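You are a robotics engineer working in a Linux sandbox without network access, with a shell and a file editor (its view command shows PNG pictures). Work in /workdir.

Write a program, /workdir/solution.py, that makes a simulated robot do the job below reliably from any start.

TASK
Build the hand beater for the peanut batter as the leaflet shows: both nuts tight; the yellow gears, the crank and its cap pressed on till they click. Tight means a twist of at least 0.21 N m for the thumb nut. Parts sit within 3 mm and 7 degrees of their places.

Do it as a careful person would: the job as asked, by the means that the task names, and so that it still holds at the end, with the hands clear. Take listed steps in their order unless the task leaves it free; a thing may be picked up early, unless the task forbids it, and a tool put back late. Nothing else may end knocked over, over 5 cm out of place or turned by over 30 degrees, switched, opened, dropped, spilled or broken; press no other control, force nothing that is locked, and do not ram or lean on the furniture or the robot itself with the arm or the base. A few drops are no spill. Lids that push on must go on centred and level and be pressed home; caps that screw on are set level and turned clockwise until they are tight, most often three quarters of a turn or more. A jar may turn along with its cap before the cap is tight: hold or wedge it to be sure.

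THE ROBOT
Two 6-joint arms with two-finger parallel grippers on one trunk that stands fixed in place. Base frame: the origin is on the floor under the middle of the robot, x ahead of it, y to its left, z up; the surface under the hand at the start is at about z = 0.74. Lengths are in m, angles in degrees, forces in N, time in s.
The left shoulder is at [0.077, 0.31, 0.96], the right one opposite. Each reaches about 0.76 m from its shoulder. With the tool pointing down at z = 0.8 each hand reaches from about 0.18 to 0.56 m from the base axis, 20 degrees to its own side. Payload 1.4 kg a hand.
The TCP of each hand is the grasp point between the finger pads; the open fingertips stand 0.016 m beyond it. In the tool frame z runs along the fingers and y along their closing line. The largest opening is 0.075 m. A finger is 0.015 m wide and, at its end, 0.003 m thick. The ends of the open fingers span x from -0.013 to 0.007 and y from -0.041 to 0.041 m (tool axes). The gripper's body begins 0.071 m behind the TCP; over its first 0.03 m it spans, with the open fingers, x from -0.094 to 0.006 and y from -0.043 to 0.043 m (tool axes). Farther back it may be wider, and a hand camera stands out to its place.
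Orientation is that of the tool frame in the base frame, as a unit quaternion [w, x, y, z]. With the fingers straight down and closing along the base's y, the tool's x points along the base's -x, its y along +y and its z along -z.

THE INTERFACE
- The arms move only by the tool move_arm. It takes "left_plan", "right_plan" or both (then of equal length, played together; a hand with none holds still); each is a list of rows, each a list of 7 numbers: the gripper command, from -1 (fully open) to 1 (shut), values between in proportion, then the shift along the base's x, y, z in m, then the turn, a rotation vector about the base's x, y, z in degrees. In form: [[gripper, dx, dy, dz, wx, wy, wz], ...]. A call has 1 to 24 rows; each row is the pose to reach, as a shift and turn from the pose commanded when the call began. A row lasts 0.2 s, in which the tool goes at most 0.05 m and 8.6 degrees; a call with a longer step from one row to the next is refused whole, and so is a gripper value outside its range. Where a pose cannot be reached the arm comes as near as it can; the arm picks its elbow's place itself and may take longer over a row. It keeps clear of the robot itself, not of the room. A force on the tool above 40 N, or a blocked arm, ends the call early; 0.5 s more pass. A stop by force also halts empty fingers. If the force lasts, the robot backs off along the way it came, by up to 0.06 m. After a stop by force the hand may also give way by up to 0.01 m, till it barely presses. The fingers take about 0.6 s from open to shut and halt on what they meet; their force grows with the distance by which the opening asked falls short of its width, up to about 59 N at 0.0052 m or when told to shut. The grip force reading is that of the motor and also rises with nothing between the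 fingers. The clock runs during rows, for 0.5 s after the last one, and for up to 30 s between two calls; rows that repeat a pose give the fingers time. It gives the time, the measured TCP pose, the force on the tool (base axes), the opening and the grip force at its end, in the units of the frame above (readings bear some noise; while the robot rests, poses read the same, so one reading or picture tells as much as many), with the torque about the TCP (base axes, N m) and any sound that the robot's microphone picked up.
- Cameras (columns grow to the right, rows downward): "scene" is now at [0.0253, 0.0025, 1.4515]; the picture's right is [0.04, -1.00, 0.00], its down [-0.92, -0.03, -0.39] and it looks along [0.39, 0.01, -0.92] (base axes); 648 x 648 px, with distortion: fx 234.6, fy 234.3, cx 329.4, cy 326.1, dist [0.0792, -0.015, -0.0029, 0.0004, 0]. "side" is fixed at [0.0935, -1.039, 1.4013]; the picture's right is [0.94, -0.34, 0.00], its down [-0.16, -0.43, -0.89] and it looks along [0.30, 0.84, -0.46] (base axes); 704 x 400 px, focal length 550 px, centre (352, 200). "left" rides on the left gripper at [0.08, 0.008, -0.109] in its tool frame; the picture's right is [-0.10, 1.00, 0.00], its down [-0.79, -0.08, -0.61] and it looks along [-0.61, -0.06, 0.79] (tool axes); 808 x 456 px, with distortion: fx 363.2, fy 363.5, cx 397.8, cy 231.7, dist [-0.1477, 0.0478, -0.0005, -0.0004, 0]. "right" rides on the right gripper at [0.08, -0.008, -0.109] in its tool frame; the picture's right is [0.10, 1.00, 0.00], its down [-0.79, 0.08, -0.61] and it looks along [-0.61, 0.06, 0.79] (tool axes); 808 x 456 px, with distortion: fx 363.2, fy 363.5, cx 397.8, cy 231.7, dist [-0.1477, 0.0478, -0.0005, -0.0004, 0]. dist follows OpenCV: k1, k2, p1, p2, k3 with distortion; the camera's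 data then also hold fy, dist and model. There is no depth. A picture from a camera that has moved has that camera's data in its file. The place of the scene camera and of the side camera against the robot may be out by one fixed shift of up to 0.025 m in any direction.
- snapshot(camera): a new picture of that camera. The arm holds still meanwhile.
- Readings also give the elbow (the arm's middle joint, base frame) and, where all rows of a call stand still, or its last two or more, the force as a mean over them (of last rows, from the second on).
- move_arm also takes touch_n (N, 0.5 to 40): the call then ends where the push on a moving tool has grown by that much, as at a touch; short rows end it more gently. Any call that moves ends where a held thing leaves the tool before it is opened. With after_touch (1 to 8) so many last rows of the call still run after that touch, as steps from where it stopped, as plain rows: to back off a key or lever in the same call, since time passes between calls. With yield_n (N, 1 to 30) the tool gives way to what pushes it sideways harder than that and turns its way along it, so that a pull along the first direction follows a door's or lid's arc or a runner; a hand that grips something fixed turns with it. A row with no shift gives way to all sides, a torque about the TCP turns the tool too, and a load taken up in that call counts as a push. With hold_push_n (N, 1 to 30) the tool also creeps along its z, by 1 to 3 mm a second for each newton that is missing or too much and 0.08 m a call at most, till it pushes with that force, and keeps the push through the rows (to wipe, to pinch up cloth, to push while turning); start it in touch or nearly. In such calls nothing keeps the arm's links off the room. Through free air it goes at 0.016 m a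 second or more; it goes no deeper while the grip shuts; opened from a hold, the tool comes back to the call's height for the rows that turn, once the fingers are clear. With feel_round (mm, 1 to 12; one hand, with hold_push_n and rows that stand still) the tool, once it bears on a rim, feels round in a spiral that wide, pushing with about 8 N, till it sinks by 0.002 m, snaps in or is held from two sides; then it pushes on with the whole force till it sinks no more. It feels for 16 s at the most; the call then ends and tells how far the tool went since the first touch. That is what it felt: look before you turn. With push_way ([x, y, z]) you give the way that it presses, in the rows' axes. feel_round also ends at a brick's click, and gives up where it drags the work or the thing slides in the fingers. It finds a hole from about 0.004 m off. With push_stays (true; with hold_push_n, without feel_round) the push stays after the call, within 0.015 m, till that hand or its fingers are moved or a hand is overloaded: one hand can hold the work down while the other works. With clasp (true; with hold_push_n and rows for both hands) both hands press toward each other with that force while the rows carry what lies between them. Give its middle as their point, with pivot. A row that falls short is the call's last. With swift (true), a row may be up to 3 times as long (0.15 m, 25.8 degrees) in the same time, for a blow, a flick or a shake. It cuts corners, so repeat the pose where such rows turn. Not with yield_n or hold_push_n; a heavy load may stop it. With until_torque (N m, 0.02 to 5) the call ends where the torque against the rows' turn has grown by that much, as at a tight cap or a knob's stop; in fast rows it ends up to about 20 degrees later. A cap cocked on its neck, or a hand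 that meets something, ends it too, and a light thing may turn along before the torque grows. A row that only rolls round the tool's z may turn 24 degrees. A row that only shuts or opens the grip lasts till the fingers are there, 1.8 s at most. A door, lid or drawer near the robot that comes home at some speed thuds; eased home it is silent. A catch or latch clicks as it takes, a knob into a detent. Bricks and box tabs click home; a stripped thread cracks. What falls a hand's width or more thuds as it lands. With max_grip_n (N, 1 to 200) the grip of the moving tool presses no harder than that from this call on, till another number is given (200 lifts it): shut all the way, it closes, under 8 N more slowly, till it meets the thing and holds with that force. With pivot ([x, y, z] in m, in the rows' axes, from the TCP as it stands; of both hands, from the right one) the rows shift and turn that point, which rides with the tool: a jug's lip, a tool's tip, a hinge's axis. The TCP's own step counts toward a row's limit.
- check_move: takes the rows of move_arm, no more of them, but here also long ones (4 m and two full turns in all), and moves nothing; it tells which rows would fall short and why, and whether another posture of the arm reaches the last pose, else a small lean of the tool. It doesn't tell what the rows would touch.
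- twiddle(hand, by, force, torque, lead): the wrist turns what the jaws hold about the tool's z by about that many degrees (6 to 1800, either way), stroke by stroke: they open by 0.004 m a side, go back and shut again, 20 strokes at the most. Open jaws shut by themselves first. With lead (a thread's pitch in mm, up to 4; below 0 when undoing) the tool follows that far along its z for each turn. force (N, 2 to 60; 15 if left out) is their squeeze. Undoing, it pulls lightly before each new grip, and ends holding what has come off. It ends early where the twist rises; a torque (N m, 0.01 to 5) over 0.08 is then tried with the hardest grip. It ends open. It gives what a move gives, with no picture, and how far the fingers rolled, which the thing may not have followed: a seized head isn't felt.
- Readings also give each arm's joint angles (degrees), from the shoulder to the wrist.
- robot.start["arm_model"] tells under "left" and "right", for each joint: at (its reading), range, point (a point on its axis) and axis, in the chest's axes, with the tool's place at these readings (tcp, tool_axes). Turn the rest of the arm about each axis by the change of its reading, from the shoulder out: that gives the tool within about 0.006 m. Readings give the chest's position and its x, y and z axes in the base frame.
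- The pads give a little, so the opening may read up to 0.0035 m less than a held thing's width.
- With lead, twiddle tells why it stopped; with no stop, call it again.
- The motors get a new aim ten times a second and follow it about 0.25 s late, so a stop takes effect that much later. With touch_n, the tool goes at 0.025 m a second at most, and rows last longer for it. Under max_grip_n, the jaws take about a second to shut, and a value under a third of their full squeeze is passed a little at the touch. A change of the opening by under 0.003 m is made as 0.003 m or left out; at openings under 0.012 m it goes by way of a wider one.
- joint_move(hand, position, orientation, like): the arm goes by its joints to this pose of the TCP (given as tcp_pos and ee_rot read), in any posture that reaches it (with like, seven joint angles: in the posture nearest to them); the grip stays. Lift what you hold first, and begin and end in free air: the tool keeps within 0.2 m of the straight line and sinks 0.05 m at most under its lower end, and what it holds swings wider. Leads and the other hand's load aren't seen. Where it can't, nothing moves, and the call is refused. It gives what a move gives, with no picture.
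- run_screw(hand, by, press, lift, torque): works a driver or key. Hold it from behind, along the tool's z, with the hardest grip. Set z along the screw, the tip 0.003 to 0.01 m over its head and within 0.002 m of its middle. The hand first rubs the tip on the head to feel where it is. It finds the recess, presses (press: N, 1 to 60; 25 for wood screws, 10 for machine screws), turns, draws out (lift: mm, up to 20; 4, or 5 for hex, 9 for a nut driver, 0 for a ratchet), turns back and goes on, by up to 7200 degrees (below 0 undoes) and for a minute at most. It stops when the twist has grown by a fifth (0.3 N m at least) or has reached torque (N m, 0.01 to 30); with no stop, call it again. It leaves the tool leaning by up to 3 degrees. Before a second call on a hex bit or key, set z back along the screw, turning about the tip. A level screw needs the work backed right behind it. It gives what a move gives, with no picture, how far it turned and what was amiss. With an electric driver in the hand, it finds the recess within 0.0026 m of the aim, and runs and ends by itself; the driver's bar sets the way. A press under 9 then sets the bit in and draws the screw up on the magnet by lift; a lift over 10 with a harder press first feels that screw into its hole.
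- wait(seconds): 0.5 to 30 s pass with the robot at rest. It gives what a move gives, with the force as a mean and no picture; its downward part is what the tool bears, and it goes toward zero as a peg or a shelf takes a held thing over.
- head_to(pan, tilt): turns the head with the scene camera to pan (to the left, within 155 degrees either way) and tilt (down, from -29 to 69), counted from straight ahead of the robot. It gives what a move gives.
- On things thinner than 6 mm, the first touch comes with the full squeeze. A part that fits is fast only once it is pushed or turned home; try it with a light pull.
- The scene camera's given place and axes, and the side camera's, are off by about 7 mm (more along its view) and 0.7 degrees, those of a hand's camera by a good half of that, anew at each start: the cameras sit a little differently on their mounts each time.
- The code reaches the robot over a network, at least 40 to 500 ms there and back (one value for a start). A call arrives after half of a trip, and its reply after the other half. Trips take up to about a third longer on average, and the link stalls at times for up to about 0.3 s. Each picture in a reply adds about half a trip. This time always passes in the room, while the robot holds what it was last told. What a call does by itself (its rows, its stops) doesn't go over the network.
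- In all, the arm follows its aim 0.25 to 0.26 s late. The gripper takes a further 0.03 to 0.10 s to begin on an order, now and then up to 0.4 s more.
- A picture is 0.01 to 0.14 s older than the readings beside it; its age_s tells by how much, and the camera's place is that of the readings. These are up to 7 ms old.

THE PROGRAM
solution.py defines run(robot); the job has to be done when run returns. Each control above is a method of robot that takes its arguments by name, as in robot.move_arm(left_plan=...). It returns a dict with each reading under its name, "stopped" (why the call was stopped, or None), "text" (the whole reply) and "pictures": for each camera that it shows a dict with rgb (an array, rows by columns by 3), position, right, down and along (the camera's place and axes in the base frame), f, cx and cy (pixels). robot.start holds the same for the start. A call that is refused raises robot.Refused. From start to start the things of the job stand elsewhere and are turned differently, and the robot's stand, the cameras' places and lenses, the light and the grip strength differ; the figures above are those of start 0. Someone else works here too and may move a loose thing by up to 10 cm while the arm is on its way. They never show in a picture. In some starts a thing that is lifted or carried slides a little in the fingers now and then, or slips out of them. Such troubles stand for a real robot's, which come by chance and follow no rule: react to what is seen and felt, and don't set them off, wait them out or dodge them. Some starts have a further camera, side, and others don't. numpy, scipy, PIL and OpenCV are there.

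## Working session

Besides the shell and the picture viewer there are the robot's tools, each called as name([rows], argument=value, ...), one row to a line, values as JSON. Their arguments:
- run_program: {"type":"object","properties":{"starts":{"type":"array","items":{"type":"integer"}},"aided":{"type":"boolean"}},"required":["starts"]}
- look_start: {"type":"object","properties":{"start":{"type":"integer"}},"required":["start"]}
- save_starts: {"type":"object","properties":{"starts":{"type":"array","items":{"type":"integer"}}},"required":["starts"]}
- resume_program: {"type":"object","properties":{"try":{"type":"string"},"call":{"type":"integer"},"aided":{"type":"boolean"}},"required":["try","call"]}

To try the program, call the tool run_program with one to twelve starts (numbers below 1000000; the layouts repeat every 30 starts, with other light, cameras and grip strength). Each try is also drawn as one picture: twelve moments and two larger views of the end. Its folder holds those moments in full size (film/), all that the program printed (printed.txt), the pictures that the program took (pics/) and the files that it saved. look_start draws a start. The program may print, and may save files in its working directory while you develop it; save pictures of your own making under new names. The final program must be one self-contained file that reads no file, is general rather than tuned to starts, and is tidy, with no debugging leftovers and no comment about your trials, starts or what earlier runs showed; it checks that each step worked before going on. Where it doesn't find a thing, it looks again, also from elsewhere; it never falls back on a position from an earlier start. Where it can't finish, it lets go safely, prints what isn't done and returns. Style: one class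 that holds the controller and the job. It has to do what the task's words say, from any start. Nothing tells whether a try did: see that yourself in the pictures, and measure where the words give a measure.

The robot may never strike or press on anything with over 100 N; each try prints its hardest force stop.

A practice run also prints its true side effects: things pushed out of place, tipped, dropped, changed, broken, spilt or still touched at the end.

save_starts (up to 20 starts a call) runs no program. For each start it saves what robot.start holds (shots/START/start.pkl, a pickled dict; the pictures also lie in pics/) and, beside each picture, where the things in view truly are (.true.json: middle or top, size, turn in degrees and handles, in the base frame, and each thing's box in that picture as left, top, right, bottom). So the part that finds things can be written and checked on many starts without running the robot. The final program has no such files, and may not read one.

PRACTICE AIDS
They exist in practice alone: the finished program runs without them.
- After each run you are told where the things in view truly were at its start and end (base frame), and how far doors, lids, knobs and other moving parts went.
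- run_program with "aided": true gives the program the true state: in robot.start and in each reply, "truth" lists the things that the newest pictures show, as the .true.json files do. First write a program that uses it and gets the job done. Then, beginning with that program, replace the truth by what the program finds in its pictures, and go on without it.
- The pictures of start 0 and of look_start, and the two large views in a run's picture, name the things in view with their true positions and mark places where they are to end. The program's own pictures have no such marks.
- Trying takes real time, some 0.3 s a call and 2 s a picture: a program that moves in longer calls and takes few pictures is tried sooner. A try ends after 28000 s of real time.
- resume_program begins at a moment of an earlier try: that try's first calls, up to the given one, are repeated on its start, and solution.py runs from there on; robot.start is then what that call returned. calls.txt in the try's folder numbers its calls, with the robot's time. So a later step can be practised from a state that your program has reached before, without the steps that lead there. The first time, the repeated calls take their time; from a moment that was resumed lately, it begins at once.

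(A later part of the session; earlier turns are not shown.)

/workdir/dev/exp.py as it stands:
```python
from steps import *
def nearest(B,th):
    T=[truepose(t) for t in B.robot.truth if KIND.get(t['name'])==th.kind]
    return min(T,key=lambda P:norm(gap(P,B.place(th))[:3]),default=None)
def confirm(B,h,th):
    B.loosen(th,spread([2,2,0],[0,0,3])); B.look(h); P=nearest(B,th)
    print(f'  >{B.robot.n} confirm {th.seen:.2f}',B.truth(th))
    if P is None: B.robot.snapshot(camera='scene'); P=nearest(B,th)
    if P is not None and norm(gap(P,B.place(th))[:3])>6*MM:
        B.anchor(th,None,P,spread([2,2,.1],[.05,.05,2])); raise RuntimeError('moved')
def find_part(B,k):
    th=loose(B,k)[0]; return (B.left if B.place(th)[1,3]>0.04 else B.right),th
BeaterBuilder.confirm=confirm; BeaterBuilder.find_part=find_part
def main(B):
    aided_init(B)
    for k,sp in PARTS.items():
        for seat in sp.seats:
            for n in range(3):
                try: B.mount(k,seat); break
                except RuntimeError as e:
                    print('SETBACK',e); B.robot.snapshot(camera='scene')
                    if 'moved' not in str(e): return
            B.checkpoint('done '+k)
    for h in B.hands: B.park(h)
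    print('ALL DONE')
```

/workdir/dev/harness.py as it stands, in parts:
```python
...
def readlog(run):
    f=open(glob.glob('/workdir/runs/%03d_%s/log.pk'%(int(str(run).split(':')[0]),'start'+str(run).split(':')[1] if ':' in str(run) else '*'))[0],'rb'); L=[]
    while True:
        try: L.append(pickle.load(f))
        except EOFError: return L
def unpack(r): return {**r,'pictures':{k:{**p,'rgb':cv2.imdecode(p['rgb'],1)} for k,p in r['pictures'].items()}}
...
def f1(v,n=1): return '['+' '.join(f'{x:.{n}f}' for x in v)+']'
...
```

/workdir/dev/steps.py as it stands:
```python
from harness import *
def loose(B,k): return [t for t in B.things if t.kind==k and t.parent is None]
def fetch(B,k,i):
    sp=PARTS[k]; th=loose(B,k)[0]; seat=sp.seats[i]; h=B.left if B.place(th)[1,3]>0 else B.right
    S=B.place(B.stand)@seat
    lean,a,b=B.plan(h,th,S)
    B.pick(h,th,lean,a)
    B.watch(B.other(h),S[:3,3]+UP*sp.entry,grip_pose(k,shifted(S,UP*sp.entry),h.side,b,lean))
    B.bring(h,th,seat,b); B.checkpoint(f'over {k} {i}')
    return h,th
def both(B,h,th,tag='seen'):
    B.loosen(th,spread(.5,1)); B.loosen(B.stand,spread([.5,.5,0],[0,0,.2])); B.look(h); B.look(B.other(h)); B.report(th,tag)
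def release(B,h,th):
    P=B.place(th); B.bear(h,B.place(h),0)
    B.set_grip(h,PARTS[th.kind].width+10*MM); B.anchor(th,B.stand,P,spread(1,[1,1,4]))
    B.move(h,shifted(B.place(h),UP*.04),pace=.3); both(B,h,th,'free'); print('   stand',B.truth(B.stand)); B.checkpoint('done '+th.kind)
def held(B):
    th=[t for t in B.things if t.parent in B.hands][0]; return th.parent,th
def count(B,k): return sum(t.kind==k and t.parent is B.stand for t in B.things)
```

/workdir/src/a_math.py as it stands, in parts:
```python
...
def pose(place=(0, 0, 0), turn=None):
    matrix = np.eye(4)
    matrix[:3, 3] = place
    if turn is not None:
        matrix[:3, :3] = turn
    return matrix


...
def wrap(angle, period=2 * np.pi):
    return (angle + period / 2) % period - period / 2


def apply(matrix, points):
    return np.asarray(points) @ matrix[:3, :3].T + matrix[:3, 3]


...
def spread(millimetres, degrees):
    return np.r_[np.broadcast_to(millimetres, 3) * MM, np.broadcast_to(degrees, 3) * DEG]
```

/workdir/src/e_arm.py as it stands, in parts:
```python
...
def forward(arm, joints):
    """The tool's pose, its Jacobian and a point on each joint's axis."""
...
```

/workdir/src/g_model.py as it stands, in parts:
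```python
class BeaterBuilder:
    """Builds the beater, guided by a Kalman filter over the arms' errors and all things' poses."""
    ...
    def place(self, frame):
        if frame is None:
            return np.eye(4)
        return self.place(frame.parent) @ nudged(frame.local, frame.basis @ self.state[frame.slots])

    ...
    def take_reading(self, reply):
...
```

```bash
cd /workdir; for s in 1 2 6; do echo "## $s"; grep -E 'sweep|stroke|off nut|> stand' runs/017_start$s/out.txt | python3 -c "
import sys,re
o=''
for l in sys.stdin:
    w=l.split()
    if 'sweep' in l: o+='\n'+' '.join(w)+'\n'
    elif 'stroke' in l: o+=('\n' if float(w[5])>.2 or w[3]!='8' else '')+f' {w[2]}:{w[3]}/{float(w[4]):.0f}N T{w[5]} L{w[6]}' if int(w[2])>11 else f' {w[5]}'
    elif 'off nut' in l: o+=' (z'+w[5]+' y'+re.search(r'yaw (-?\d+)',l+'yaw 0').group(1)+')'
    else: o+=' S'+re.search(r'yaw (-?\d+)',l+'yaw 0').group(1)
print(o)"; done
```

```text
## 1
 (z28.7 y-64) (z20.6 y-62)
sweep left [ 48.2 25.7 3.2 -19.3 -41.8 -64.3 -86.8]
 0.06 (z6.6 y167) 0.06 0.02 0.0 (z5.2 y123) 0.03 0.07 0.02 (z3.8 y78) 0.06 0.0 0.06 (z2.4 y32) 0.14 0.02 12:8/11N T-0.04 L0.2 (z1.0 y-13) 13:8/11N T0.04 L0.1 (z0.6 y-148) 14:8/11N T0.12 L-0.0 (z0.2 y77) S-85 15:8/11N T0.2 L0.7 (z-0.2 y-57) S-85
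 16:12/10N T0.13 L0.7 (z-0.2 y-74) S-85
 17:16/13N T0.09 L0.6 (z-0.2 y-75) S-85
 18:20/18N T0.13 L1.0 (z-0.2 y-76) S-85 (z30.3 y-55) (z18.6 y-55)
sweep right [102.84 80.34 57.84 35.34 12.84 -9.66 -32.16]
 0.08 (z6.6 y168) 0.06 0.04 0.06 (z5.1 y126) 0.07 0.05 0.1 (z3.7 y80) -0.02 0.02 0.05 (z2.4 y36) -0.03 0.01 12:8/10N T0.02 L0.4 (z1.0 y-10) 13:8/10N T0.09 L-0.1 (z0.5 y-145) 14:8/11N T0.09 L0.2 (z0.1 y79) S-86 15:8/10N T0.15 L0.4 (z-0.2 y-53) S-86
 16:12/8N T0.03 L-0.3 (z-0.3 y-64) S-86
 17:16/15N T0.25 L1.2 (z-0.3 y-72) S-86
 18:20/20N T0.22 L1.7 (z-0.4 y-73) S-86
 19:26/25N T0.22 L1.6 (z-0.4 y-77) S-86
 20:34/31N T0.34 L1.9 (z-0.3 y-94) S-86
 21:44/40N T-0.01 L0.0 (z-0.2 y-95) S-86
 22:60/52N T0.39 L2.3 (z-0.2 y-108) S-86
## 2
 (z30.0 y-20) (z18.1 y-19)
sweep left [ 49.81 27.31 4.81 -17.69 -40.19 -62.69 -85.19]
 0.07 (z6.9 y-155) 0.13 0.05 0.05 (z5.5 y161) 0.07 0.09 0.09 (z4.1 y116) 0.01 0.02 0.04 (z2.7 y71) 0.04 0.08 12:8/7N T-0.03 L0.1 (z1.4 y30) 13:8/6N T0.02 L0.4 (z0.9 y-101) 14:8/7N T0.02 L0.3 (z0.4 y124) 15:8/12N T0.0 L0.1 (z-0.1 y-10) S-95 16:8/6N T0.11 L0.5 (z-0.1 y-23) S-95
 17:12/9N T0.28 L0.7 (z-0.1 y-31) S-95
 18:16/15N T0.16 L1.2 (z-0.2 y-33) S-95
 19:20/16N T0.19 L0.9 (z-0.2 y-35) S-95 (z30.5 y-61) (z23.6 y-63)
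sweep right [103.16 80.66 58.16 35.66 13.16 -9.34 -31.84]
 -0.02 (z6.9 y163) 0.05 0.08 0.05 (z5.5 y120) 0.07 0.06 0.08 (z4.2 y74) 0.01 -0.01 0.1 (z2.8 y30) 0.05 0.03 12:8/7N T0.11 L0.2 (z1.5 y-15) 13:8/8N T0.05 L0.5 (z1.0 y-149) 14:8/7N T0.0 L0.1 (z0.6 y74) 15:8/7N T0.07 L0.8 (z0.2 y-59) S-95 16:8/7N T0.13 L0.7 (z0.1 y-73) S-95
 17:12/10N T0.15 L0.9 (z0.1 y-75) S-95
 18:16/12N T-0.04 L0.0 (z0.1 y-78) S-95
 19:20/17N T0.06 L0.5 (z0.2 y-81) S-95
 20:26/27N T0.2 L0.9 (z0.2 y-86) S-95
 21:34/31N T0.27 L2.0 (z0.2 y-93) S-95
 22:44/38N T0.49 L2.2 (z0.2 y-101) S-95
 23:60/39N T0.02 L0.0 (z0.1 y-107) S-95
## 6
 (z34.2 y-74) (z22.6 y-76)
sweep left [ 49.69 27.19 4.69 -17.81 -40.31 -62.81 -85.31]
 0.03 (z6.5 y145) 0.07 0.02 0.07 (z5.1 y102) 0.08 0.06 0.06 (z3.7 y55) -0.04 0.1 0.09 (z2.3 y10) 0.03 0.04 12:8/8N T0.09 L0.4 (z0.9 y-38) 13:8/10N T-0.01 L-0.0 (z0.5 y-173) 14:8/12N T0.05 L0.2 (z0.0 y51) S-84 15:8/9N T0.1 L0.4 (z-0.3 y-68) S-84
 16:12/10N T0.07 L0.5 (z-0.4 y-82) S-84
 17:16/39N T-0.01 L0.0 (z-0.5 y-87) S-84
 18:20/16N T0.24 L1.6 (z-0.5 y-93) S-84 (z27.6 y-81) (z20.3 y-78)
sweep right [105.12 82.62 60.12 37.62 15.12 -7.38 -29.88]
 0.03 (z6.7 y147) 0.1 0.02 0.08 (z5.3 y104) 0.0 0.03 0.08 (z3.8 y60) 0.05 0.08 0.04 (z2.4 y15) 0.05 0.02 12:8/9N T0.12 L0.1 (z1.1 y-36) 13:8/10N T0.08 L-0.0 (z0.7 y-168) 14:8/10N T0.05 L0.2 (z0.2 y54) S-84 15:8/9N T0.13 L0.4 (z-0.2 y-74) S-84
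 16:12/12N T0.08 L0.8 (z-0.2 y-87) S-84
 17:16/16N T0.12 L1.0 (z-0.1 y-88) S-84
 18:20/16N T0.17 L1.1 (z-0.0 y-97) S-84
 19:26/23N T0.23 L1.4 (z0.0 y-97) S-84
 20:34/26N T0.25 L1.3 (z0.0 y-99) S-84
 21:44/42N T0.35 L1.8 (z-0.1 y-124) S-84
 22:60/39N T0.03 L0.0 (z-0.1 y-124) S-84
```

```bash
cd /workdir; for s in 9 12; do sed -n '/done deck/,$p' runs/017_start$s/out.txt | grep -E '^ +>|plan|watch|SETBACK' | grep -v confirm | sed 's/  */ /g' | cut -c1-140 | head -26; echo; done; sed -n '/plan deck/,$p' runs/017_start23/out.txt | sed 's/  */ /g; s/{.swift.*//' | cut -c1-140 | tail -32 | head -24
```

```text
 plan whisk left 2.0 [ 25. -0. -30.]
 >126 held whisk [1.7 -0.3 -0.0 0.1 1.1 -0.3] true-est [-1.0 -1.7 0.1] yaw -90.0/-88 tilt 0 z [91 178] 
 watch 60 0.33
 >130 off whisk [-3.9 6.6 62.3 0.9 1.4 -0.2] true-est [-0.1 -1.4 -0.6] yaw -120.0/-118 tilt 1 z [84 171] 
 >135 off whisk [1.7 0.6 68.0 -0.1 0.1 -0.4] true-est [-0.6 -1.0 -0.4] yaw -120.0/-118 tilt 2 z [89 177] 
 >142 entry whisk [-2.6 1.0 -0.4 0.3 0.6 0.0] 
 >143 down whisk [-2.2 1.0 -0.8 0.3 0.5 0.1] 
 >148 free whisk [-1.4 0.7 -0.5 0.4 0.2 -0.2] true-est [-0.7 -0.7 0.1] yaw -120.0/-118 tilt 0 z [22 108] 
 plan whisk left 1.97 [ 25. -15.01 -15. ]
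 >161 held whisk [-0.2 -0.2 0.5 0.1 -0.4 0.1] true-est [-0.8 -0.3 0.2] yaw -90.0/-89 tilt 1 z [90 177] 
 watch 75 0.33
 >165 off whisk [-4.2 1.8 68.5 0.1 2.4 -0.7] true-est [0.2 -1.0 -0.8] yaw -90.0/-90 tilt 1 z [90 177] 
 >169 off whisk [-0.9 1.2 65.9 0.2 0.6 -0.1] true-est [0.2 -0.2 -0.3] yaw -89.0/-89 tilt 1 z [87 174] 
 >171 entry whisk [-2.7 1.2 2.4 0.4 0.5 -0.0] 
 >172 down whisk [-2.1 1.1 -0.9 0.3 0.4 -0.1] 
 >177 free whisk [-1.8 0.3 -0.3 0.5 0.4 -0.5] true-est [0.3 -1.1 -0.2] yaw -90.0/-90 tilt 0 z [22 108] 
 plan yellow gear right 1.8 [25. 15.01 24.46]
 >187 held yellow gear [0.5 0.3 0.9 -0.4 1.2 0.2] true-est [-0.2 0.3 0.5] yaw -90.0/-90 tilt 1 z [29 50] 
 watch -60 0.31
 >191 off yellow gear [-1.1 0.2 26.9 0.3 0.0 0.1] true-est [-0.2 -0.3 -0.4] yaw -81.0/-81 tilt 1 z [122 143] 
 >194 off yellow gear [-1.2 0.1 17.9 0.0 0.5 0.1] true-est [-0.3 -0.3 -0.5] yaw -81.0/-81 tilt 1 z [114 135] 
 >196 entry yellow gear [-1.9 -1.9 0.8 -0.5 0.7 -0.1] 
 >197 down yellow gear [-1.3 -1.6 0.7 0.0 0.1 -0.1] 
 >198 9 yellow gear [-2.2 -1.9 -1.9 -0.2 0.6 0.0] 
 >199 14 yellow gear [-3.5 -1.3 -3.9 -0.4 0.7 0.1] 
 >200 19 yellow gear [-4.9 -1.4 -6.9 -0.4 1.1 -0.0] 

 plan whisk left 2.0 [ 25. -0. -30.]
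 >134 held whisk [0.5 0.1 -1.0 -0.2 1.5 -0.4] true-est [-0.9 -1.3 0.2] yaw -85.0/-85 tilt 1 z [87 174] 
 watch 60 0.33
 >138 off whisk [-2.2 2.1 64.0 0.7 -0.1 -0.5] true-est [-0.0 -0.8 -0.3] yaw -115.0/-115 tilt 1 z [86 172] 
 >142 off whisk [0.4 -0.6 71.0 0.1 -0.7 -0.2] true-est [-0.3 -0.7 -0.3] yaw -115.0/-115 tilt 1 z [93 180] 
 >144 entry whisk [-2.3 1.0 4.7 0.2 0.4 -0.0] 
 >145 down whisk [-1.4 0.8 -0.9 0.1 0.4 0.1] 
 >150 free whisk [-1.0 0.8 -0.5 0.3 0.1 -0.1] true-est [-0.6 -0.8 0.1] yaw -114.0/-115 tilt 0 z [22 108] 
 plan whisk left 1.99 [ 25. -0. -30.]
 >163 held whisk [1.4 -0.7 -0.4 0.5 1.5 -0.6] true-est [-0.5 0.2 -0.2] yaw -85.0/-84 tilt 0 z [93 179] 
 watch 60 0.33
 >167 off whisk [-1.4 7.9 69.3 0.5 0.2 1.1] true-est [0.4 -0.6 -0.7] yaw -114.0/-113 tilt 2 z [90 178] 
 >173 off whisk [-0.1 0.4 67.6 0.3 0.1 0.3] true-est [0.2 -1.2 -0.0] yaw -115.0/-114 tilt 2 z [89 177] 
 >175 entry whisk [-2.7 0.4 -0.3 0.3 0.8 -0.3] 
 >176 down whisk [-2.7 0.4 -1.3 0.3 0.8 -0.4] 
 >181 free whisk [-1.0 -0.3 -0.2 0.3 0.0 -1.4] true-est [-0.9 -0.5 -0.3] yaw -116.0/-116 tilt 0 z [22 108] 
 plan yellow gear right 1.77 [25. 30.02 55.99]
 >191 held yellow gear [1.2 0.1 -0.8 -0.2 1.0 -0.4] true-est [-0.2 0.4 -0.0] yaw -90.0/-90 tilt 1 z [28 48] 
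 watch -30 0.31
 >195 off yellow gear [2.1 -0.7 26.6 0.3 -0.7 -1.1] true-est [-0.7 -0.3 -0.2] yaw -65.0/-65 tilt 1 z [122 143] 
 >202 off yellow gear [0.3 -1.1 20.1 -0.1 -0.3 -0.0] true-est [-1.0 -0.9 -0.7] yaw -64.0/-64 tilt 1 z [116 137] 
 >204 entry yellow gear [-2.2 -2.3 0.7 -0.7 0.8 0.1] 
 >205 down yellow gear [-2.1 -2.2 0.2 -0.4 0.4 0.2] 
 >206 9 yellow gear [-2.8 -2.9 -2.3 -0.4 0.4 0.3] 
 >207 14 yellow gear [-3.9 -2.3 -3.8 -0.9 0.8 0.3] 
 >208 19 yellow gear [-5.8 -3.8 -7.0 -1.2 1.1 0.4] 

 #99 r 17r d[-101.1 266.5 118.7 -0.5 -1.7 -18.2] z910.1 F[3 3 -0] T[-0.11 0.12 0.00] o7.1/56 lag[-7.2 -2.9 -11.1 -1.6 2.0 0.5] 
 #100 fit right sta19 bow7 dec61 whi8 sle23 tra22 tra17 fin68 fin62 fin52
 #101 fit left sta55 bow47 dec12 sle48 fin64 fin80 fin16
 >101 off deck [-2.4 -3.6 71.1 -0.6 0.7 -0.1] true-est [-2.2 1.2 -9.5] yaw -108.0/-108 tilt 2 z [136 170] 
 #102 r 3r d[0.1 2.1 -8.1 -0.1 -0.0 0.3] z901.8 F[-7 -6 -4] T[0.05 -0.08 0.06] o7.1/56 lag[-4.1 -1.6 -11.2 -0.7 1.3 0.1] 
 #103 r 2r d[-0.4 0.2 2.0 0.0 -0.0 0.1] z905.6 F[-6 -6 -3] T[0.12 -0.07 -0.01] o7.1/56 lag[-3.2 -2.4 -9.4 -0.8 1.2 0.1] 
 #104 r 2r d[-0.4 0.2 0.4 0.1 0.0 0.0] z905.7 F[-0 0 -1] T[0.05 -0.01 0.00] o7.1/56 lag[-3.5 -1.6 -9.7 -0.7 1.0 0.2] 
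 #105 fit right sta30 bow25 dec62 whi20 sle19 fin9 fin64 fin52
 #106 fit left sta60 bow53 dec27 sle49 fin64 fin79 fin13
 >106 off deck [-0.2 -1.5 64.8 -0.5 -0.1 0.1] true-est [-1.2 1.1 -5.3] yaw -108.0/-108 tilt 1 z [137 165] 
 #107 r 2r d[0.2 1.5 -1.1 0.4 -0.0 -0.2] z904.1 F[8 6 -2] T[-0.07 0.20 0.13] o7.1/56 lag[-4.3 -2.3 -10.2 -1.3 1.4 -0.0] 
 #108 r 10r d[-6.0 -4.6 -21.3 -1.4 2.0 0.2] z890.3 F[12 11 1] T[-0.18 0.21 0.00] o7.1/56 lag[2.0 0.7 -2.7 -0.1 -0.4 -0.2] 
 >108 entry deck [-1.0 -1.1 49.1 -0.7 0.4 -0.1] 
 #109 r 12r d[0.9 -1.4 -54.0 0.3 -0.4 -0.1] z880.9 F[3 3 12] T[-0.18 0.13 -0.05] o7.1/56 lag[3.0 3.1 41.9 1.6 -2.5 0.4] 
 >109 down deck [1.9 1.1 40.0 1.2 -2.1 0.4] 
 #110 r 11r d[7.0 5.1 51.5 2.5 -3.8 0.3] z882.6 F[2 2 -2] T[-0.07 0.05 0.00] o7.1/56 lag[-3.3 -2.0 -7.9 -0.9 1.0 0.2] 
 #111 r 2r d[0.0 0.0 0.0 0.0 0.0 0.0] z882.8 F[0 0 -0] T[-0.04 0.03 -0.03] o18.2/0 lag[-3.1 -1.9 -7.7 -0.9 1.0 0.2] {'max_grip_n': 200} 
 #112 r 5r d[1.0 0.1 41.8 0.0 -0.2 0.1] z938.7 F[4 3 3] T[-0.01 0.01 -0.02] o18.2/0 lag[1.5 1.9 6.3 0.7 -0.6 0.1] 
 #113 fit right sta39 bow41 dec30 fin43 fin71 fin68
 #114 fit left sta48 bow61 dec23 sle49 fin65 fin80 fin39
 >114 free deck [0.8 1.7 38.2 0.5 0.5 2.4] true-est [-0.4 -0.8 -0.6] yaw -108.0/-106 tilt 8 z [104 154] 
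Traceback (most recent call last):
 File "/workdir/dev/harness.py", line 64, in run
 try: exp.main(B)
```

```bash
cd /workdir; sed -n '/#204 /,/#214 /p' runs/017_start12/out.txt | sed 's/  */ /g; s/{.swift.: False}//' | cut -c1-160; sed -n '/#196 /,/#221 /p' runs/017_start9/out.txt | grep -v '>' | sed 's/  */ /g; s/{.swift.: False}//' | cut -c1-160; cat > dev/tr.py <<'E'
from harness import *
L=readlog(sys.argv[1]); last={}
for i,(n,kw,r) in enumerate(L):
    o=[(f1(np.array(t['centre'])*1e3,0),t.get('yaw'),t.get('tilt')) for t in r.get('truth') or [] if sys.argv[2] in t['name']]
    if o and int(sys.argv[3])<=i<=int(sys.argv[4]): print(i,*o)
E
python3 dev/tr.py 17:12 'beater whisk' 200 215;  python3 - <<'E'
import cv2,numpy as np
f=lambda s,n:cv2.imread(f'/workdir/runs/017_start{s}/o/{n}.jpg')
cv2.imwrite('/workdir/v/m.png',np.hstack([f(12,214)[400:912,550:1050],f(12,213)[400:912,550:1050],f(9,206)[400:912,550:1050]]))
E
```

```text
 #204 r 11r d[-5.9 -5.3 -23.1 -2.0 2.1 -0.1] z870.4 F[3 2 2] T[-0.01 0.00 -0.04] o14.5/51 lag[2.7 2.0 4.0 0.7 -1.0 -0.2]  
 >204 entry yellow gear [-2.2 -2.3 0.7 -0.7 0.8 0.1] 
 #205 r 3r d[0.9 1.1 -7.1 0.4 -0.4 0.0] z869.9 F[-1 0 2] T[-0.08 0.06 -0.01] o14.5/51 lag[1.6 0.9 10.6 0.6 -1.0 -0.1]  
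 >205 down yellow gear [-2.1 -2.2 0.2 -0.4 0.4 0.2] 
 #206 r 6r d[-18.8 -17.8 -39.6 -5.4 5.5 -0.1] z867.4 F[1 2 10] T[-0.11 0.13 0.00] o14.5/51 lag[19.5 18.4 47.7 6.0 -6.6 0.2]  
 >206 9 yellow gear [-2.8 -2.9 -2.3 -0.4 0.4 0.3] 
 #207 r 5r d[-15.0 -13.7 -25.8 -3.8 3.9 -0.0] z865.8 F[6 4 15] T[-0.13 0.13 0.02] o14.5/51 lag[33.5 32.8 71.9 9.3 -10.1 0.3]  
 >207 14 yellow gear [-3.9 -2.3 -3.8 -0.9 0.8 0.3] 
 #208 r 5r d[-15.7 -14.8 -23.6 -3.8 3.9 -0.0] z862.6 F[1 0 19] T[-0.23 0.18 0.01] o14.5/51 lag[48.6 45.2 92.3 12.9 -13.7 0.3]  {'heard': 'snap'}
 >208 19 yellow gear [-5.8 -3.8 -7.0 -1.2 1.1 0.4] 
 #209 r 8r d[52.6 47.8 95.0 13.8 -14.2 0.1] z878.3 F[-4 -4 0] T[0.05 -0.12 -0.02] o14.5/51 lag[4.1 1.9 13.0 0.9 -1.5 -0.2]  
 #210 r 5r d[5.4 3.8 14.6 1.4 -1.7 0.1] z879.5 F[2 3 1] T[-0.09 0.03 0.02] o14.5/51 lag[1.0 -0.9 -0.4 -0.5 0.2 -0.1]  
 #211 r 2r d[0.0 0.0 0.0 0.0 0.0 0.0] z879.4 F[4 2 1] T[-0.08 0.02 0.00] o25.7/0 lag[0.8 -0.9 -0.5 -0.5 0.2 -0.1] {'max_grip_n': 200} 
 #212 r 5r d[1.8 0.6 41.3 1.3 -1.4 0.3] z910.9 F[2 2 -3] T[-0.04 0.15 0.05] o25.7/0 lag[-4.6 -1.5 -10.3 -1.3 1.3 0.0]  
 #213 fit right sta33 bow5 dec20 whi17 yel56 rac25 fin45 fin69 fin57
 #214 fit left sta59 bow62 dec69 sle76 whi24 sle41 whi10 yel11 fin65 fin76 fin16
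 #196 r 11r d[-6.3 -5.1 -21.1 -1.7 2.0 0.1] z873.3 F[-4 -4 -0] T[-0.01 -0.07 -0.01] o14.6/52 lag[3.4 3.9 5.9 1.2 -1.0 0.1]  
 #197 r 3r d[1.0 1.3 -7.0 0.3 -0.4 0.0] z873.2 F[6 6 2] T[-0.05 0.12 -0.03] o14.6/52 lag[2.8 2.7 12.9 1.3 -1.2 0.0]  
 #198 r 6r d[-20.1 -16.8 -39.1 -4.9 5.9 0.1] z870.6 F[6 6 10] T[-0.09 0.10 -0.03] o14.6/52 lag[22.1 19.5 49.4 6.0 -6.7 -0.1]  
 #199 r 5r d[-15.8 -13.2 -25.4 -3.5 4.3 0.1] z868.7 F[6 6 16] T[-0.08 0.10 0.06] o14.6/52 lag[35.8 34.3 72.9 9.3 -10.7 0.0]  
 #200 r 5r d[-17.4 -13.3 -23.2 -3.5 4.3 0.2] z865.7 F[-2 -1 17] T[0.01 -0.01 -0.06] o14.6/52 lag[52.0 47.6 93.1 12.9 -14.6 -0.3]  {'heard': 'snap'}
 #201 r 8r d[55.1 46.5 93.7 12.6 -15.3 -0.3] z872.2 F[-3 -4 -1] T[0.03 -0.01 -0.01] o14.6/52 lag[-0.2 0.6 5.9 0.2 -0.1 -0.1]  
 #202 r 3r d[1.2 0.7 5.6 0.3 -0.4 -0.3] z872.7 F[3 3 2] T[-0.05 0.08 0.02] o14.6/52 lag[-1.8 0.0 0.8 -0.0 0.2 0.1]  
 #203 r 2r d[0.0 0.0 0.0 0.0 0.0 0.0] z873.6 F[-3 -2 -1] T[0.03 0.00 0.02] o26.4/0 lag[-1.4 -0.3 1.7 -0.0 0.2 0.1] {'max_grip_n': 200} 
 #204 r 5r d[-0.2 -1.2 41.3 0.0 -0.2 -0.0] z915.8 F[-5 -4 -1] T[0.04 -0.04 0.01] o26.4/0 lag[0.8 1.6 2.6 0.3 -0.3 0.1]  
 #205 fit right sta55 bow63 dec57 whi19 sle60 whi13 yel50 fin67 fin72 fin73
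 #206 fit left sta63 bow73 dec61 whi27 sle58 whi44 yel48 fin68 fin81 fin57
== CK done yellow gear call 207 clock 316.8 pics 73
 plan yellow gear right 1.84 [25. 15.01 24.45]
 #208 r 18r d[-104.9 -311.8 -91.4 -0.7 1.2 -9.2] z827.5 F[1 0 1] T[-0.04 0.00 -0.05] o38.4/0 lag[-1.4 -1.6 5.8 -0.2 -0.3 0.2]  
 #209 fit right sta57 bow63 dec57 sle71 whi19 whi28 yel51 fin58 fin67
 #210 r 5r d[-0.5 1.5 -33.0 0.0 0.2 -0.1] z792.4 F[1 -0 3] T[-0.04 0.11 0.04] o38.4/0 lag[-1.1 0.1 3.7 -0.1 -0.0 0.0]  
 #211 fit right sta60 bow59 dec65 sle54 whi15 whi49 yel64 fin55 fin70
 #212 r 4r d[0.7 0.5 -14.4 0.1 -0.0 0.2] z776.9 F[-0 -0 -0] T[-0.01 0.04 -0.02] o38.4/0 lag[1.0 -0.0 2.6 -0.2 -0.1 -0.2]  
 #213 r 2r d[-0.9 -0.1 0.3 0.0 0.0 0.1] z776.9 F[2 0 1] T[0.01 -0.02 0.00] o38.4/0 lag[1.8 0.5 2.3 -0.2 -0.2 -0.3]  
 #214 r 2r d[-0.9 0.2 0.3 0.0 0.0 0.2] z775.8 F[0 1 0] T[-0.02 0.03 -0.03] o38.4/0 lag[0.3 -0.4 0.9 -0.4 0.0 0.0]  
 #215 r 2r d[0.2 -0.2 0.7 0.1 -0.0 -0.1] z775.9 F[0 1 -1] T[-0.01 -0.01 -0.02] o38.4/0 lag[-0.0 -0.5 0.2 -0.2 0.2 0.1]  
 #216 r 2r d[0.4 -0.9 0.7 -0.0 -0.1 -0.2] z775.8 F[7 1 -3] T[0.05 0.13 0.04] o38.4/0 lag[-0.8 0.2 -0.6 -0.2 0.1 0.3]  
 #217 r 2r d[0.4 0.1 0.7 -0.0 -0.0 -0.1] z776.2 F[-1 -1 -3] T[0.04 -0.11 0.10] o38.4/0 lag[-1.3 -0.7 -0.9 -0.1 0.2 0.1]  
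 #218 fit right sta61 bow63 dec63 sle44 whi17 whi48 yel65 fin62 fin69
 #219 r 2r d[0.0 0.0 0.0 0.0 0.0 0.0] z776.3 F[0 0 -0] T[0.00 -0.02 0.00] o21.7/52 lag[-1.4 -0.0 -0.8 -0.2 0.2 0.3] {'max_grip_n': 200} 
 #220 r 4r d[-0.7 0.1 24.4 0.0 -0.0 0.2] z800.5 F[-2 -1 -2] T[0.02 -0.01 0.01] o21.7/52 lag[-3.3 -0.4 -1.0 -0.2 0.3 0.1]  
SETBACK the yellow gear is not in the fingers
200 ('[488 9 805]', -114.0, 0) ('[493 83 805]', -116.0, 0)
201 ('[488 9 805]', -114.0, 0) ('[493 83 805]', -116.0, 0)
202 ('[488 9 805]', -114.0, 0) ('[493 83 805]', -116.0, 0)
203 ('[488 9 805]', -114.0, 0) ('[493 83 805]', -116.0, 0)
204 ('[476 14 814]', -111.0, 31) ('[493 82 805]', -124.0, 0)
205 ('[476 14 814]', -111.0, 31) ('[493 82 805]', -124.0, 0)
206 ('[476 14 814]', -111.0, 31) ('[493 82 805]', -124.0, 0)
207 ('[476 14 814]', -111.0, 31) ('[493 82 805]', -124.0, 0)
208 ('[476 14 813]', -111.0, 31) ('[493 82 805]', -124.0, 1)
209 ('[478 13 813]', -112.0, 28) ('[499 87 815]', -125.0, 3)
210 ('[478 13 813]', -112.0, 28) ('[501 88 815]', -124.0, 3)
211 ('[478 13 813]', -112.0, 28) ('[501 88 815]', -124.0, 3)
212 ('[478 13 813]', -112.0, 28) ('[501 88 815]', -124.0, 3)
213 ('[478 13 813]', -112.0, 28) ('[501 88 815]', -124.0, 3)
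214 ('[478 13 813]', -112.0, 28) ('[501 88 815]', -124.0, 3)
```

View /workdir/v/m.png

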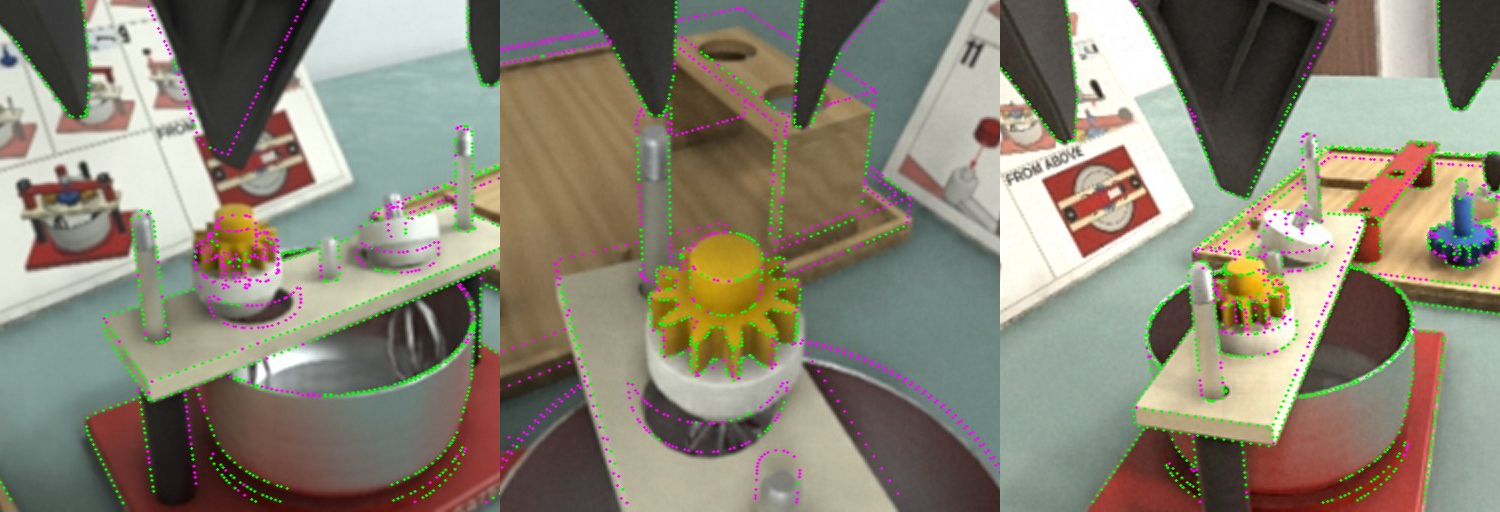

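```bash
cd /workdir; cat > dev/jump.py <<'E'
from harness import *
# things that change while not held
for run in sys.argv[1:]:
    L=readlog(run); prev=[]; print('##',run)
    for i,(n,kw,r) in enumerate(L):
        if 'left_tcp_pos' in r: R=r
        T=r.get('truth') or []
        for t in T:
            c=np.array(t['centre']); same=[p for p in prev if p['name']==t['name']]
            if not same or len(same)<sum(q['name']==t['name'] for q in T): continue
            p=min(same,key=lambda p:norm(p['centre']-c)); d=(c-p['centre'])*1e3
            if norm(d)>55 and t['name'] in('thumb nut','small gear','beater whisk','spacer sleeve'): continue
            dy=wrap((t.get('yaw')or 0)-(p.get('yaw')or 0),360); dt=(t.get('tilt')or 0)-(p.get('tilt')or 0)
            near=min(norm((apply(pose(R[h+'_tcp_pos'],Rotation.from_quat(np.roll(R[h+'_ee_rot'],-1)).as_matrix()),PAD)-c)[:2])+(R[h+'_finger_force']<3) for h in('left','right'))
            if (norm(d)>2.5 or abs(dy)>4 or abs(dt)>3) and near>(.075 if 'bowl' in t['name'] else .045): print(i,n,t['name'],f1(c*1e3,0),f1(d,0),dy,dt)
        prev=T
E
python3 dev/jump.py 17:9 17:12 17:1 17:2 17:6 17:17 17:26 | grep -v 'thumb nut'
```

```text
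## 17:9
200 move_arm beater whisk [507 -1 809] [-3 -1 4] 74.0 11
201 move_arm beater whisk [519 5 812] [12 6 3] -2.0 13
## 17:12
120 move_arm gear deck [491 45 831] [0 0 -4] 0.0 -1
204 move_arm beater whisk [476 14 814] [-12 5 9] 3.0 31
## 17:1
166 move_arm beater whisk [478 40 805] [3 0 0] 21.0 1
## 17:2
59 move_arm spacer sleeve [481 2 785] [0 0 -3] -1.0 -1
## 17:6
## 17:17
170 move_arm beater whisk [518 36 805] [2 -1 0] 12.0 1
210 move_arm small gear [391 -134 758] [4 51 0] 14.0 0
## 17:26
299 move_arm beater whisk [495 109 807] [3 2 2] 3.0 11
299 move_arm small gear [488 106 847] [-4 -1 1] 3.0 11
300 move_arm beater whisk [494 109 806] [-1 0 -1] -1.0 -5
300 move_arm small gear [489 107 847] [1 1 0] -1.0 -5
301 move_arm gear deck [506 73 831] [1 0 -1] 0.0 -6
301 move_arm beater whisk [520 38 805] [-1 -1 -1] -4.0 -6
301 move_arm beater whisk [493 109 805] [-1 0 -1] -13.0 -6
301 move_arm large gear [506 74 857] [4 2 0] 5.0 -6
301 move_arm gear bridge [488 58 846] [6 3 3] 0.0 1
301 move_arm small gear [493 109 846] [4 2 -1] -12.0 -6
301 move_arm small gear [520 38 846] [3 1 -1] -4.0 -6
302 move_arm gear bridge [385 23 759] [-103 -35 -87] 9.0 174
700 move_arm beater crank [515 51 894] [-2 -2 -1] 1.0 -1
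705 move_arm small gear [520 36 846] [1 -2 0] -5.0 0
750 move_arm beater whisk [520 37 805] [0 0 0] 16.0 0
750 move_arm beater whisk [493 107 805] [1 0 0] 15.0 0
750 move_arm large gear [506 71 857] [0 -1 0] -9.0 0
750 move_arm small gear [493 107 846] [1 0 0] 15.0 0
750 move_arm small gear [520 37 846] [0 0 0] 17.0 0
750 move_arm beater crank [512 48 894] [-4 -2 0] -9.0 0
750 move_arm hub cap [506 70 901] [-1 -1 0] -10.0 0
```

```bash
cd /workdir; mkdir -p old/017 && cp -r src dev old/017/; cat > dev/replay.py <<'E'
from harness import *
import exp,copy,io
class Fake:
    def __init__(s,L): s.L=L; s.start=unpack(L[0][2]); s.n=0; s.lastn=0; s.truth=s.start.get('truth')
    def tell(s,h): pass
    def __getattr__(s,name):
        def call(**kw):
            s.n+=1
            if s.n>=len(s.L): raise SystemExit
            assert s.L[s.n][0]==name,(s.n,name); r=unpack(s.L[s.n][2]); s.truth=r.get('truth') or s.truth; return r
        return call
out=sys.stdout; sys.stdout=io.StringIO()
BeaterBuilder.checkpoint=lambda B,t:B.take_reading(B.robot.wait())
BeaterBuilder.note=lambda *a:0
fit0=BeaterBuilder.fit; rec=[]
def fit(B,view,wanted):
    h=view.camera.parent; x,P=B.state.copy(),B.doubt.copy(); H=B.place(h)
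    if len(wanted)>2:
        sl=h.slots[-6:]; B.doubt[sl,sl]+=spread(5,1.2)**2
        q2=fit0(B,view,wanted); t2=view.trust.sum()/len(view.trust); d=gap(B.place(h),H); B.state,B.doubt=x,P
    q=fit0(B,view,wanted)
    if len(wanted)>2:
        t1=view.trust.mean(); J=forward(h.arm,h.joints)[1]; hd=[t.kind for t in B.things if t.parent is h]
        rec.append((B.robot.n,h.name,d,J,t1,t2,hd))
        if t2>t1+.05: print(B.robot.n,h.name,hd,f'{t1:.2f} {t2:.2f}',f1(d/U),'dq',f1(np.linalg.solve(J,d)/DEG),'q',f1(h.joints/DEG,0),file=out,flush=True)
    return q
BeaterBuilder.fit=fit
try: exp.main(BeaterBuilder(Fake(readlog(sys.argv[1]))))
except (SystemExit,ValueError): pass
D=np.array([r[2] for r in rec if r[5]>.4])/U; print(sys.argv[1],'n',len(rec),len(D),'rms',f1(np.sqrt((D**2).mean(0)),2),'med',f1(np.median(abs(D),0),2),'trust',np.percentile([r[5] for r in rec],[0,5,50]),file=out)
E
(for s in 23 12 9 17; do python3 dev/replay.py 17:$s; done > /tmp/r1.txt 2>&1 &  for s in 1 2; do python3 dev/replay.py 17:$s; done > /tmp/r2.txt 2>&1; wait); cat /tmp/r1.txt /tmp/r2.txt
```

```text
100 right ['deck'] 0.40 0.56 [3.0 5.7 9.6 1.2 -1.2 0.3] dq [0.2 2.2 -6.2 2.3 -0.1 -0.0] q [42 66 21 67 98 12]
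101 left [] 0.46 0.54 [0.0 -1.3 13.0 0.9 -0.5 -0.0] dq [0.7 -0.5 -2.5 2.5 1.2 0.1] q [7 5 102 45 57 -45]
105 right ['deck'] 0.45 0.54 [0.9 1.6 -9.7 -0.3 -0.1 0.4] dq [0.1 -0.4 2.9 -2.5 0.1 -0.3] q [42 64 26 63 98 12]
106 left [] 0.50 0.59 [-1.0 -0.8 8.2 1.0 -0.1 0.1] dq [0.6 -0.3 -1.8 2.1 1.2 0.2] q [7 5 102 45 57 -45]
17:23 n 42 42 rms [0.88 1.53 3.86 0.32 0.51 0.13] med [0.27 0.58 0.67 0.08 0.10 0.06] trust [0.52 0.54 0.61]
213 right [] 0.38 0.56 [-0.5 -1.1 7.0 0.9 -1.1 -0.2] dq [-0.0 -12.4 23.7 -12.7 0.1 0.2] q [40 67 19 65 82 -15]
17:12 n 72 72 rms [0.65 0.89 1.45 0.31 0.28 0.23] med [0.33 0.43 0.38 0.07 0.09 0.07] trust [0.51 0.53 0.58]
17:9 n 75 75 rms [0.79 0.87 1.47 0.11 0.30 0.16] med [0.27 0.54 0.34 0.05 0.06 0.06] trust [0.54 0.57 0.63]
17:17 n 103 103 rms [0.77 0.77 0.91 0.18 0.25 0.14] med [0.33 0.30 0.46 0.06 0.07 0.07] trust [0.54 0.55 0.59]
17:1 n 172 172 rms [1.05 0.73 0.83 0.14 0.17 0.16] med [0.32 0.41 0.28 0.06 0.07 0.06] trust [0.46 0.55 0.6 ]
272 right [] 0.49 0.55 [-0.3 0.6 -0.2 0.0 -0.3 -0.0] dq [0.1 -0.3 0.7 -0.7 -0.0 0.1] q [4 55 69 53 55 -82]
17:2 n 174 174 rms [1.09 1.02 0.95 0.13 0.15 0.17] med [0.35 0.53 0.37 0.06 0.06 0.06] trust [0.46 0.56 0.6 ]
```

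```bash
cd /workdir; sed -n '/#210 /,/#226 /p;/plan bridge/,/#299/p' runs/017_start17/out.txt | grep -v -E 'confirm' | sed 's/  */ /g; s/{.swift.: False}//; s/{*.stops so far.*//' | cut -c1-150 | grep -E '#(21[0-9]|22[0-3]|28[0-9]|29[0-9])|>|plan'; python3 - <<'E'
import sys; sys.path.insert(0,'/workdir/dev')
from harness import *
for run,ns in(('17:17',(283,290,291,292,295)),('17:26',(295,296,297,301))):
    L=readlog(run)
    for n in ns: print(run,n,L[n][2].get('right_joint angles'))
E
```

```text
 #210 r 18r d[-117.3 -293.3 -85.9 -6.4 10.3 -26.8] z825.4 F[0 0 1] T[-0.03 0.02 -0.01] o37.5/0 lag[2.5 2.0 1.6 -0.3 -0.1 -0.0]  
 #211 fit right sta56 bow60 dec70 sle70 whi68 whi47 yel52 yel1 fin62 fin74
 plan yellow gear right 1.78 [25. 30.02 30.69]
 #213 r 11r d[4.1 48.8 -2.9 0.2 0.1 14.7] z823.5 F[-1 0 1] T[0.02 0.02 -0.01] o37.5/0 lag[2.8 1.6 2.6 -0.2 -0.2 -0.2]  
 #214 fit right sta58 bow61 dec66 sle80 whi36 yel31 nut27 fin50 fin70
 #215 r 5r d[-1.3 1.4 -33.2 -0.1 0.2 0.1] z789.8 F[-0 -0 2] T[-0.04 0.03 0.00] o37.5/0 lag[3.3 0.5 2.1 -0.2 -0.3 -0.1]  
 #216 fit right sta59 bow56 dec65 sle80 whi44 yel61 fin48 fin64
 #217 r 4r d[-0.9 1.3 -15.2 -0.0 0.0 0.1] z775.0 F[0 -1 1] T[-0.01 0.01 0.02] o37.5/0 lag[3.3 1.0 2.4 -0.1 -0.3 -0.2]  
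 #218 r 2r d[-0.2 -0.0 -0.8 -0.1 0.1 0.0] z773.9 F[-1 0 0] T[-0.05 -0.02 0.04] o37.5/0 lag[2.9 1.1 2.1 -0.2 -0.3 -0.3]  
 #219 fit right sta61 bow56 dec62 sle79 sle53 whi40 yel40 fin49 fin64
 #220 r 2r d[0.0 0.0 0.0 0.0 0.0 0.0] z773.0 F[-2 -2 0] T[-0.02 0.02 0.05] o21.5/54 lag[2.6 1.1 1.1 -0.2 -0.1 -0.1] {'max_grip_n': 200} 
 #221 r 4r d[-0.0 -0.0 24.6 -0.0 0.1 0.1] z777.0 F[-1 -0 -0] T[0.02 -0.05 0.00] o14.7/54 lag[0.0 0.0 0.0 0.0 0.0 0.0]  {'stopped': 'stopped in row 2 (
 #222 fit right sta60 bow64 dec65 whi45 yel45 yel53 fin59 fin54
 >222 held yellow gear [4.1 -0.5 -0.0 -2.5 1.1 -9.3] true-est [-0.9 -0.4 0.5] yaw -66.0/-67 tilt 1 z [9 30] 
 #223 l 5r d[46.2 -48.1 -1.2 0.5 -0.2 -14.8] z974.4 F[-3 0 -0] T[0.00 -0.05 0.06] o74.7/0 lag[0.7 1.3 -0.4 -0.1 -0.5 0.5]  
 plan bridge right -9.6 [ 25. 89.73 104.58]
 #280 fit right sta51 dec63 sle53 bri64 fin62 fin60
 >280 held bridge [-0.6 0.4 -0.4 -0.7 -0.3 0.1] true-est [0.6 -0.2 -0.2] yaw -90.0/-90 tilt 1 z [19 58] 
 #281 l 9r d[-74.5 -110.0 50.2 -3.8 4.3 45.5] z1019.9 F[-0 2 -2] T[-0.05 0.00 -0.03] o74.7/0 lag[1.4 0.3 -1.4 -0.6 0.4 -0.1]  
 #282 r 18r d[-16.9 262.6 122.8 7.1 -13.1 14.1] z926.4 F[-3 -2 -1] T[-0.01 -0.02 0.02] o27.8/54 lag[-5.9 -3.3 -7.4 -1.5 0.9 -0.4]  
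 #283 fit right sta57 bow73 dec76 whi25 blu37 bri60 yel54 fin70 fin68
 #284 fit left sta57 bow64 dec71 sle45 whi33 sle49 whi47 blu43 bri64 yel40 yel40 fin66 fin77 fin52 fin57
 >284 off bridge [5.7 1.8 62.9 7.7 -10.7 -0.4] true-est [0.1 -0.4 -0.1] yaw -75.0/-76 tilt 14 z [139 197] 
 #285 r 2r d[-0.7 1.5 -2.7 0.7 -0.1 0.3] z923.2 F[3 2 1] T[-0.13 -0.01 0.01] o27.8/54 lag[-5.5 -3.8 -7.9 -1.7 0.6 -0.6]  
 #286 r 2r d[0.2 0.5 0.7 0.2 -0.0 0.1] z923.1 F[-4 -0 -1] T[-0.05 -0.02 -0.01] o27.8/54 lag[-5.6 -4.3 -8.7 -2.0 0.6 -0.7]  
 #287 r 2r d[0.1 0.6 0.7 0.2 0.0 0.1] z923.2 F[0 0 -1] T[-0.15 -0.11 -0.05] o27.8/54 lag[-5.3 -5.3 -9.3 -2.1 0.7 -0.8]  
 #288 r 2r d[0.5 0.0 0.7 0.2 -0.0 0.0] z923.5 F[1 1 -1] T[-0.13 -0.01 0.01] o27.8/54 lag[-6.1 -5.0 -9.7 -2.2 0.7 -0.7]  
 #289 fit right sta66 bow70 dec75 whi26 blu43 bri59 yel54 fin70 fin66
 #290 fit left sta55 bow63 dec71 sle45 whi35 sle49 whi41 blu43 bri63 yel36 yel39 fin69 fin78 fin56 fin60
 >290 off bridge [5.6 2.9 59.5 7.7 -11.0 -0.3] true-est [-0.6 -0.4 -0.7] yaw -75.0/-76 tilt 14 z [135 193] 
 #291 r 2r d[-0.3 1.4 -2.1 0.8 0.1 0.3] z923.5 F[2 1 0] T[-0.17 0.00 -0.04] o27.8/54 lag[-5.7 -6.0 -7.6 -2.6 0.4 -1.2]  
 #292 r 24r d[-3.3 -2.8 -11.2 -8.6 10.7 0.6] z923.1 F[0 0 0] T[-0.07 -0.09 0.02] o27.8/54 lag[0.0 0.0 0.0 0.0 0.0 0.0]  {'right hand out of reach, app
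 >292 entry bridge [3.4 5.7 59.1 7.5 -9.2 0.2] 
 #293 r 20r d[-20.6 -17.4 -26.8 -4.6 6.6 0.7] z907.8 F[-0 -1 1] T[0.06 -0.17 0.16] o27.8/54 lag[13.8 10.9 11.5 3.0 -4.1 1.5]  
 >293 stirred bridge [-5.8 -1.5 43.2 5.9 -6.7 2.4] 
 #294 r 9r d[-1.5 -1.0 -40.8 -1.8 3.0 -0.0] z905.6 F[0 -1 8] T[-0.31 0.02 0.26] o27.5/55 lag[15.5 14.0 50.0 5.3 -6.9 1.5]  
 >294 down bridge [-5.5 0.5 41.1 6.3 -6.5 2.4] 
 #295 r 14r d[21.2 19.1 58.4 7.6 -7.5 2.3] z906.4 F[-0 -0 5] T[-0.12 0.08 0.10] o27.5/54 lag[0.0 0.0 0.0 0.0 0.0 0.0]  {'right hand out of reach, appr
 #296 r 2r d[0.0 0.0 0.0 0.0 0.0 0.0] z906.6 F[-1 -1 2] T[-0.08 0.01 -0.04] o37.5/0 lag[1.0 -1.2 0.2 0.0 0.0 -0.2] {'max_grip_n': 200} 
 #297 r 6r d[6.8 3.7 48.5 4.7 -3.7 0.7] z940.4 F[0 1 -1] T[0.00 -0.04 -0.01] o37.5/0 lag[-2.8 0.7 -14.5 -0.3 1.2 0.6]  
 #298 fit right bow70 dec45 blu35 bri77 fin77 fin73 fin75
 #299 fit left sta55 bow61 dec69 sle45 whi30 sle47 whi41 blu40 bri64 yel36 yel35 fin69 fin77 fin69 fin58
17:17 283 None
17:17 290 None
17:17 291 [34.6, 57.8, 0.0, 34.7, 63.2, 63.6, -68.4]
17:17 292 [34.6, 65.5, 0.0, 19.1, 73.2, 62.8, -68.7]
17:17 295 [34.1, 69.5, 0.0, 14.2, 77.9, 60.9, -71.1]
17:26 295 [33.8, 64.4, 0.0, 24.0, 69.2, 61.1, -78.9]
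17:26 296 [33.8, 67.9, 0.0, 17.9, 73.7, 61.4, -78.6]
17:26 297 [33.9, 66.7, 0.0, 17.3, 74.3, 61.6, -78.3]
17:26 301 [34.0, 70.4, 0.0, 16.1, 79.7, 62.3, -78.5]
```

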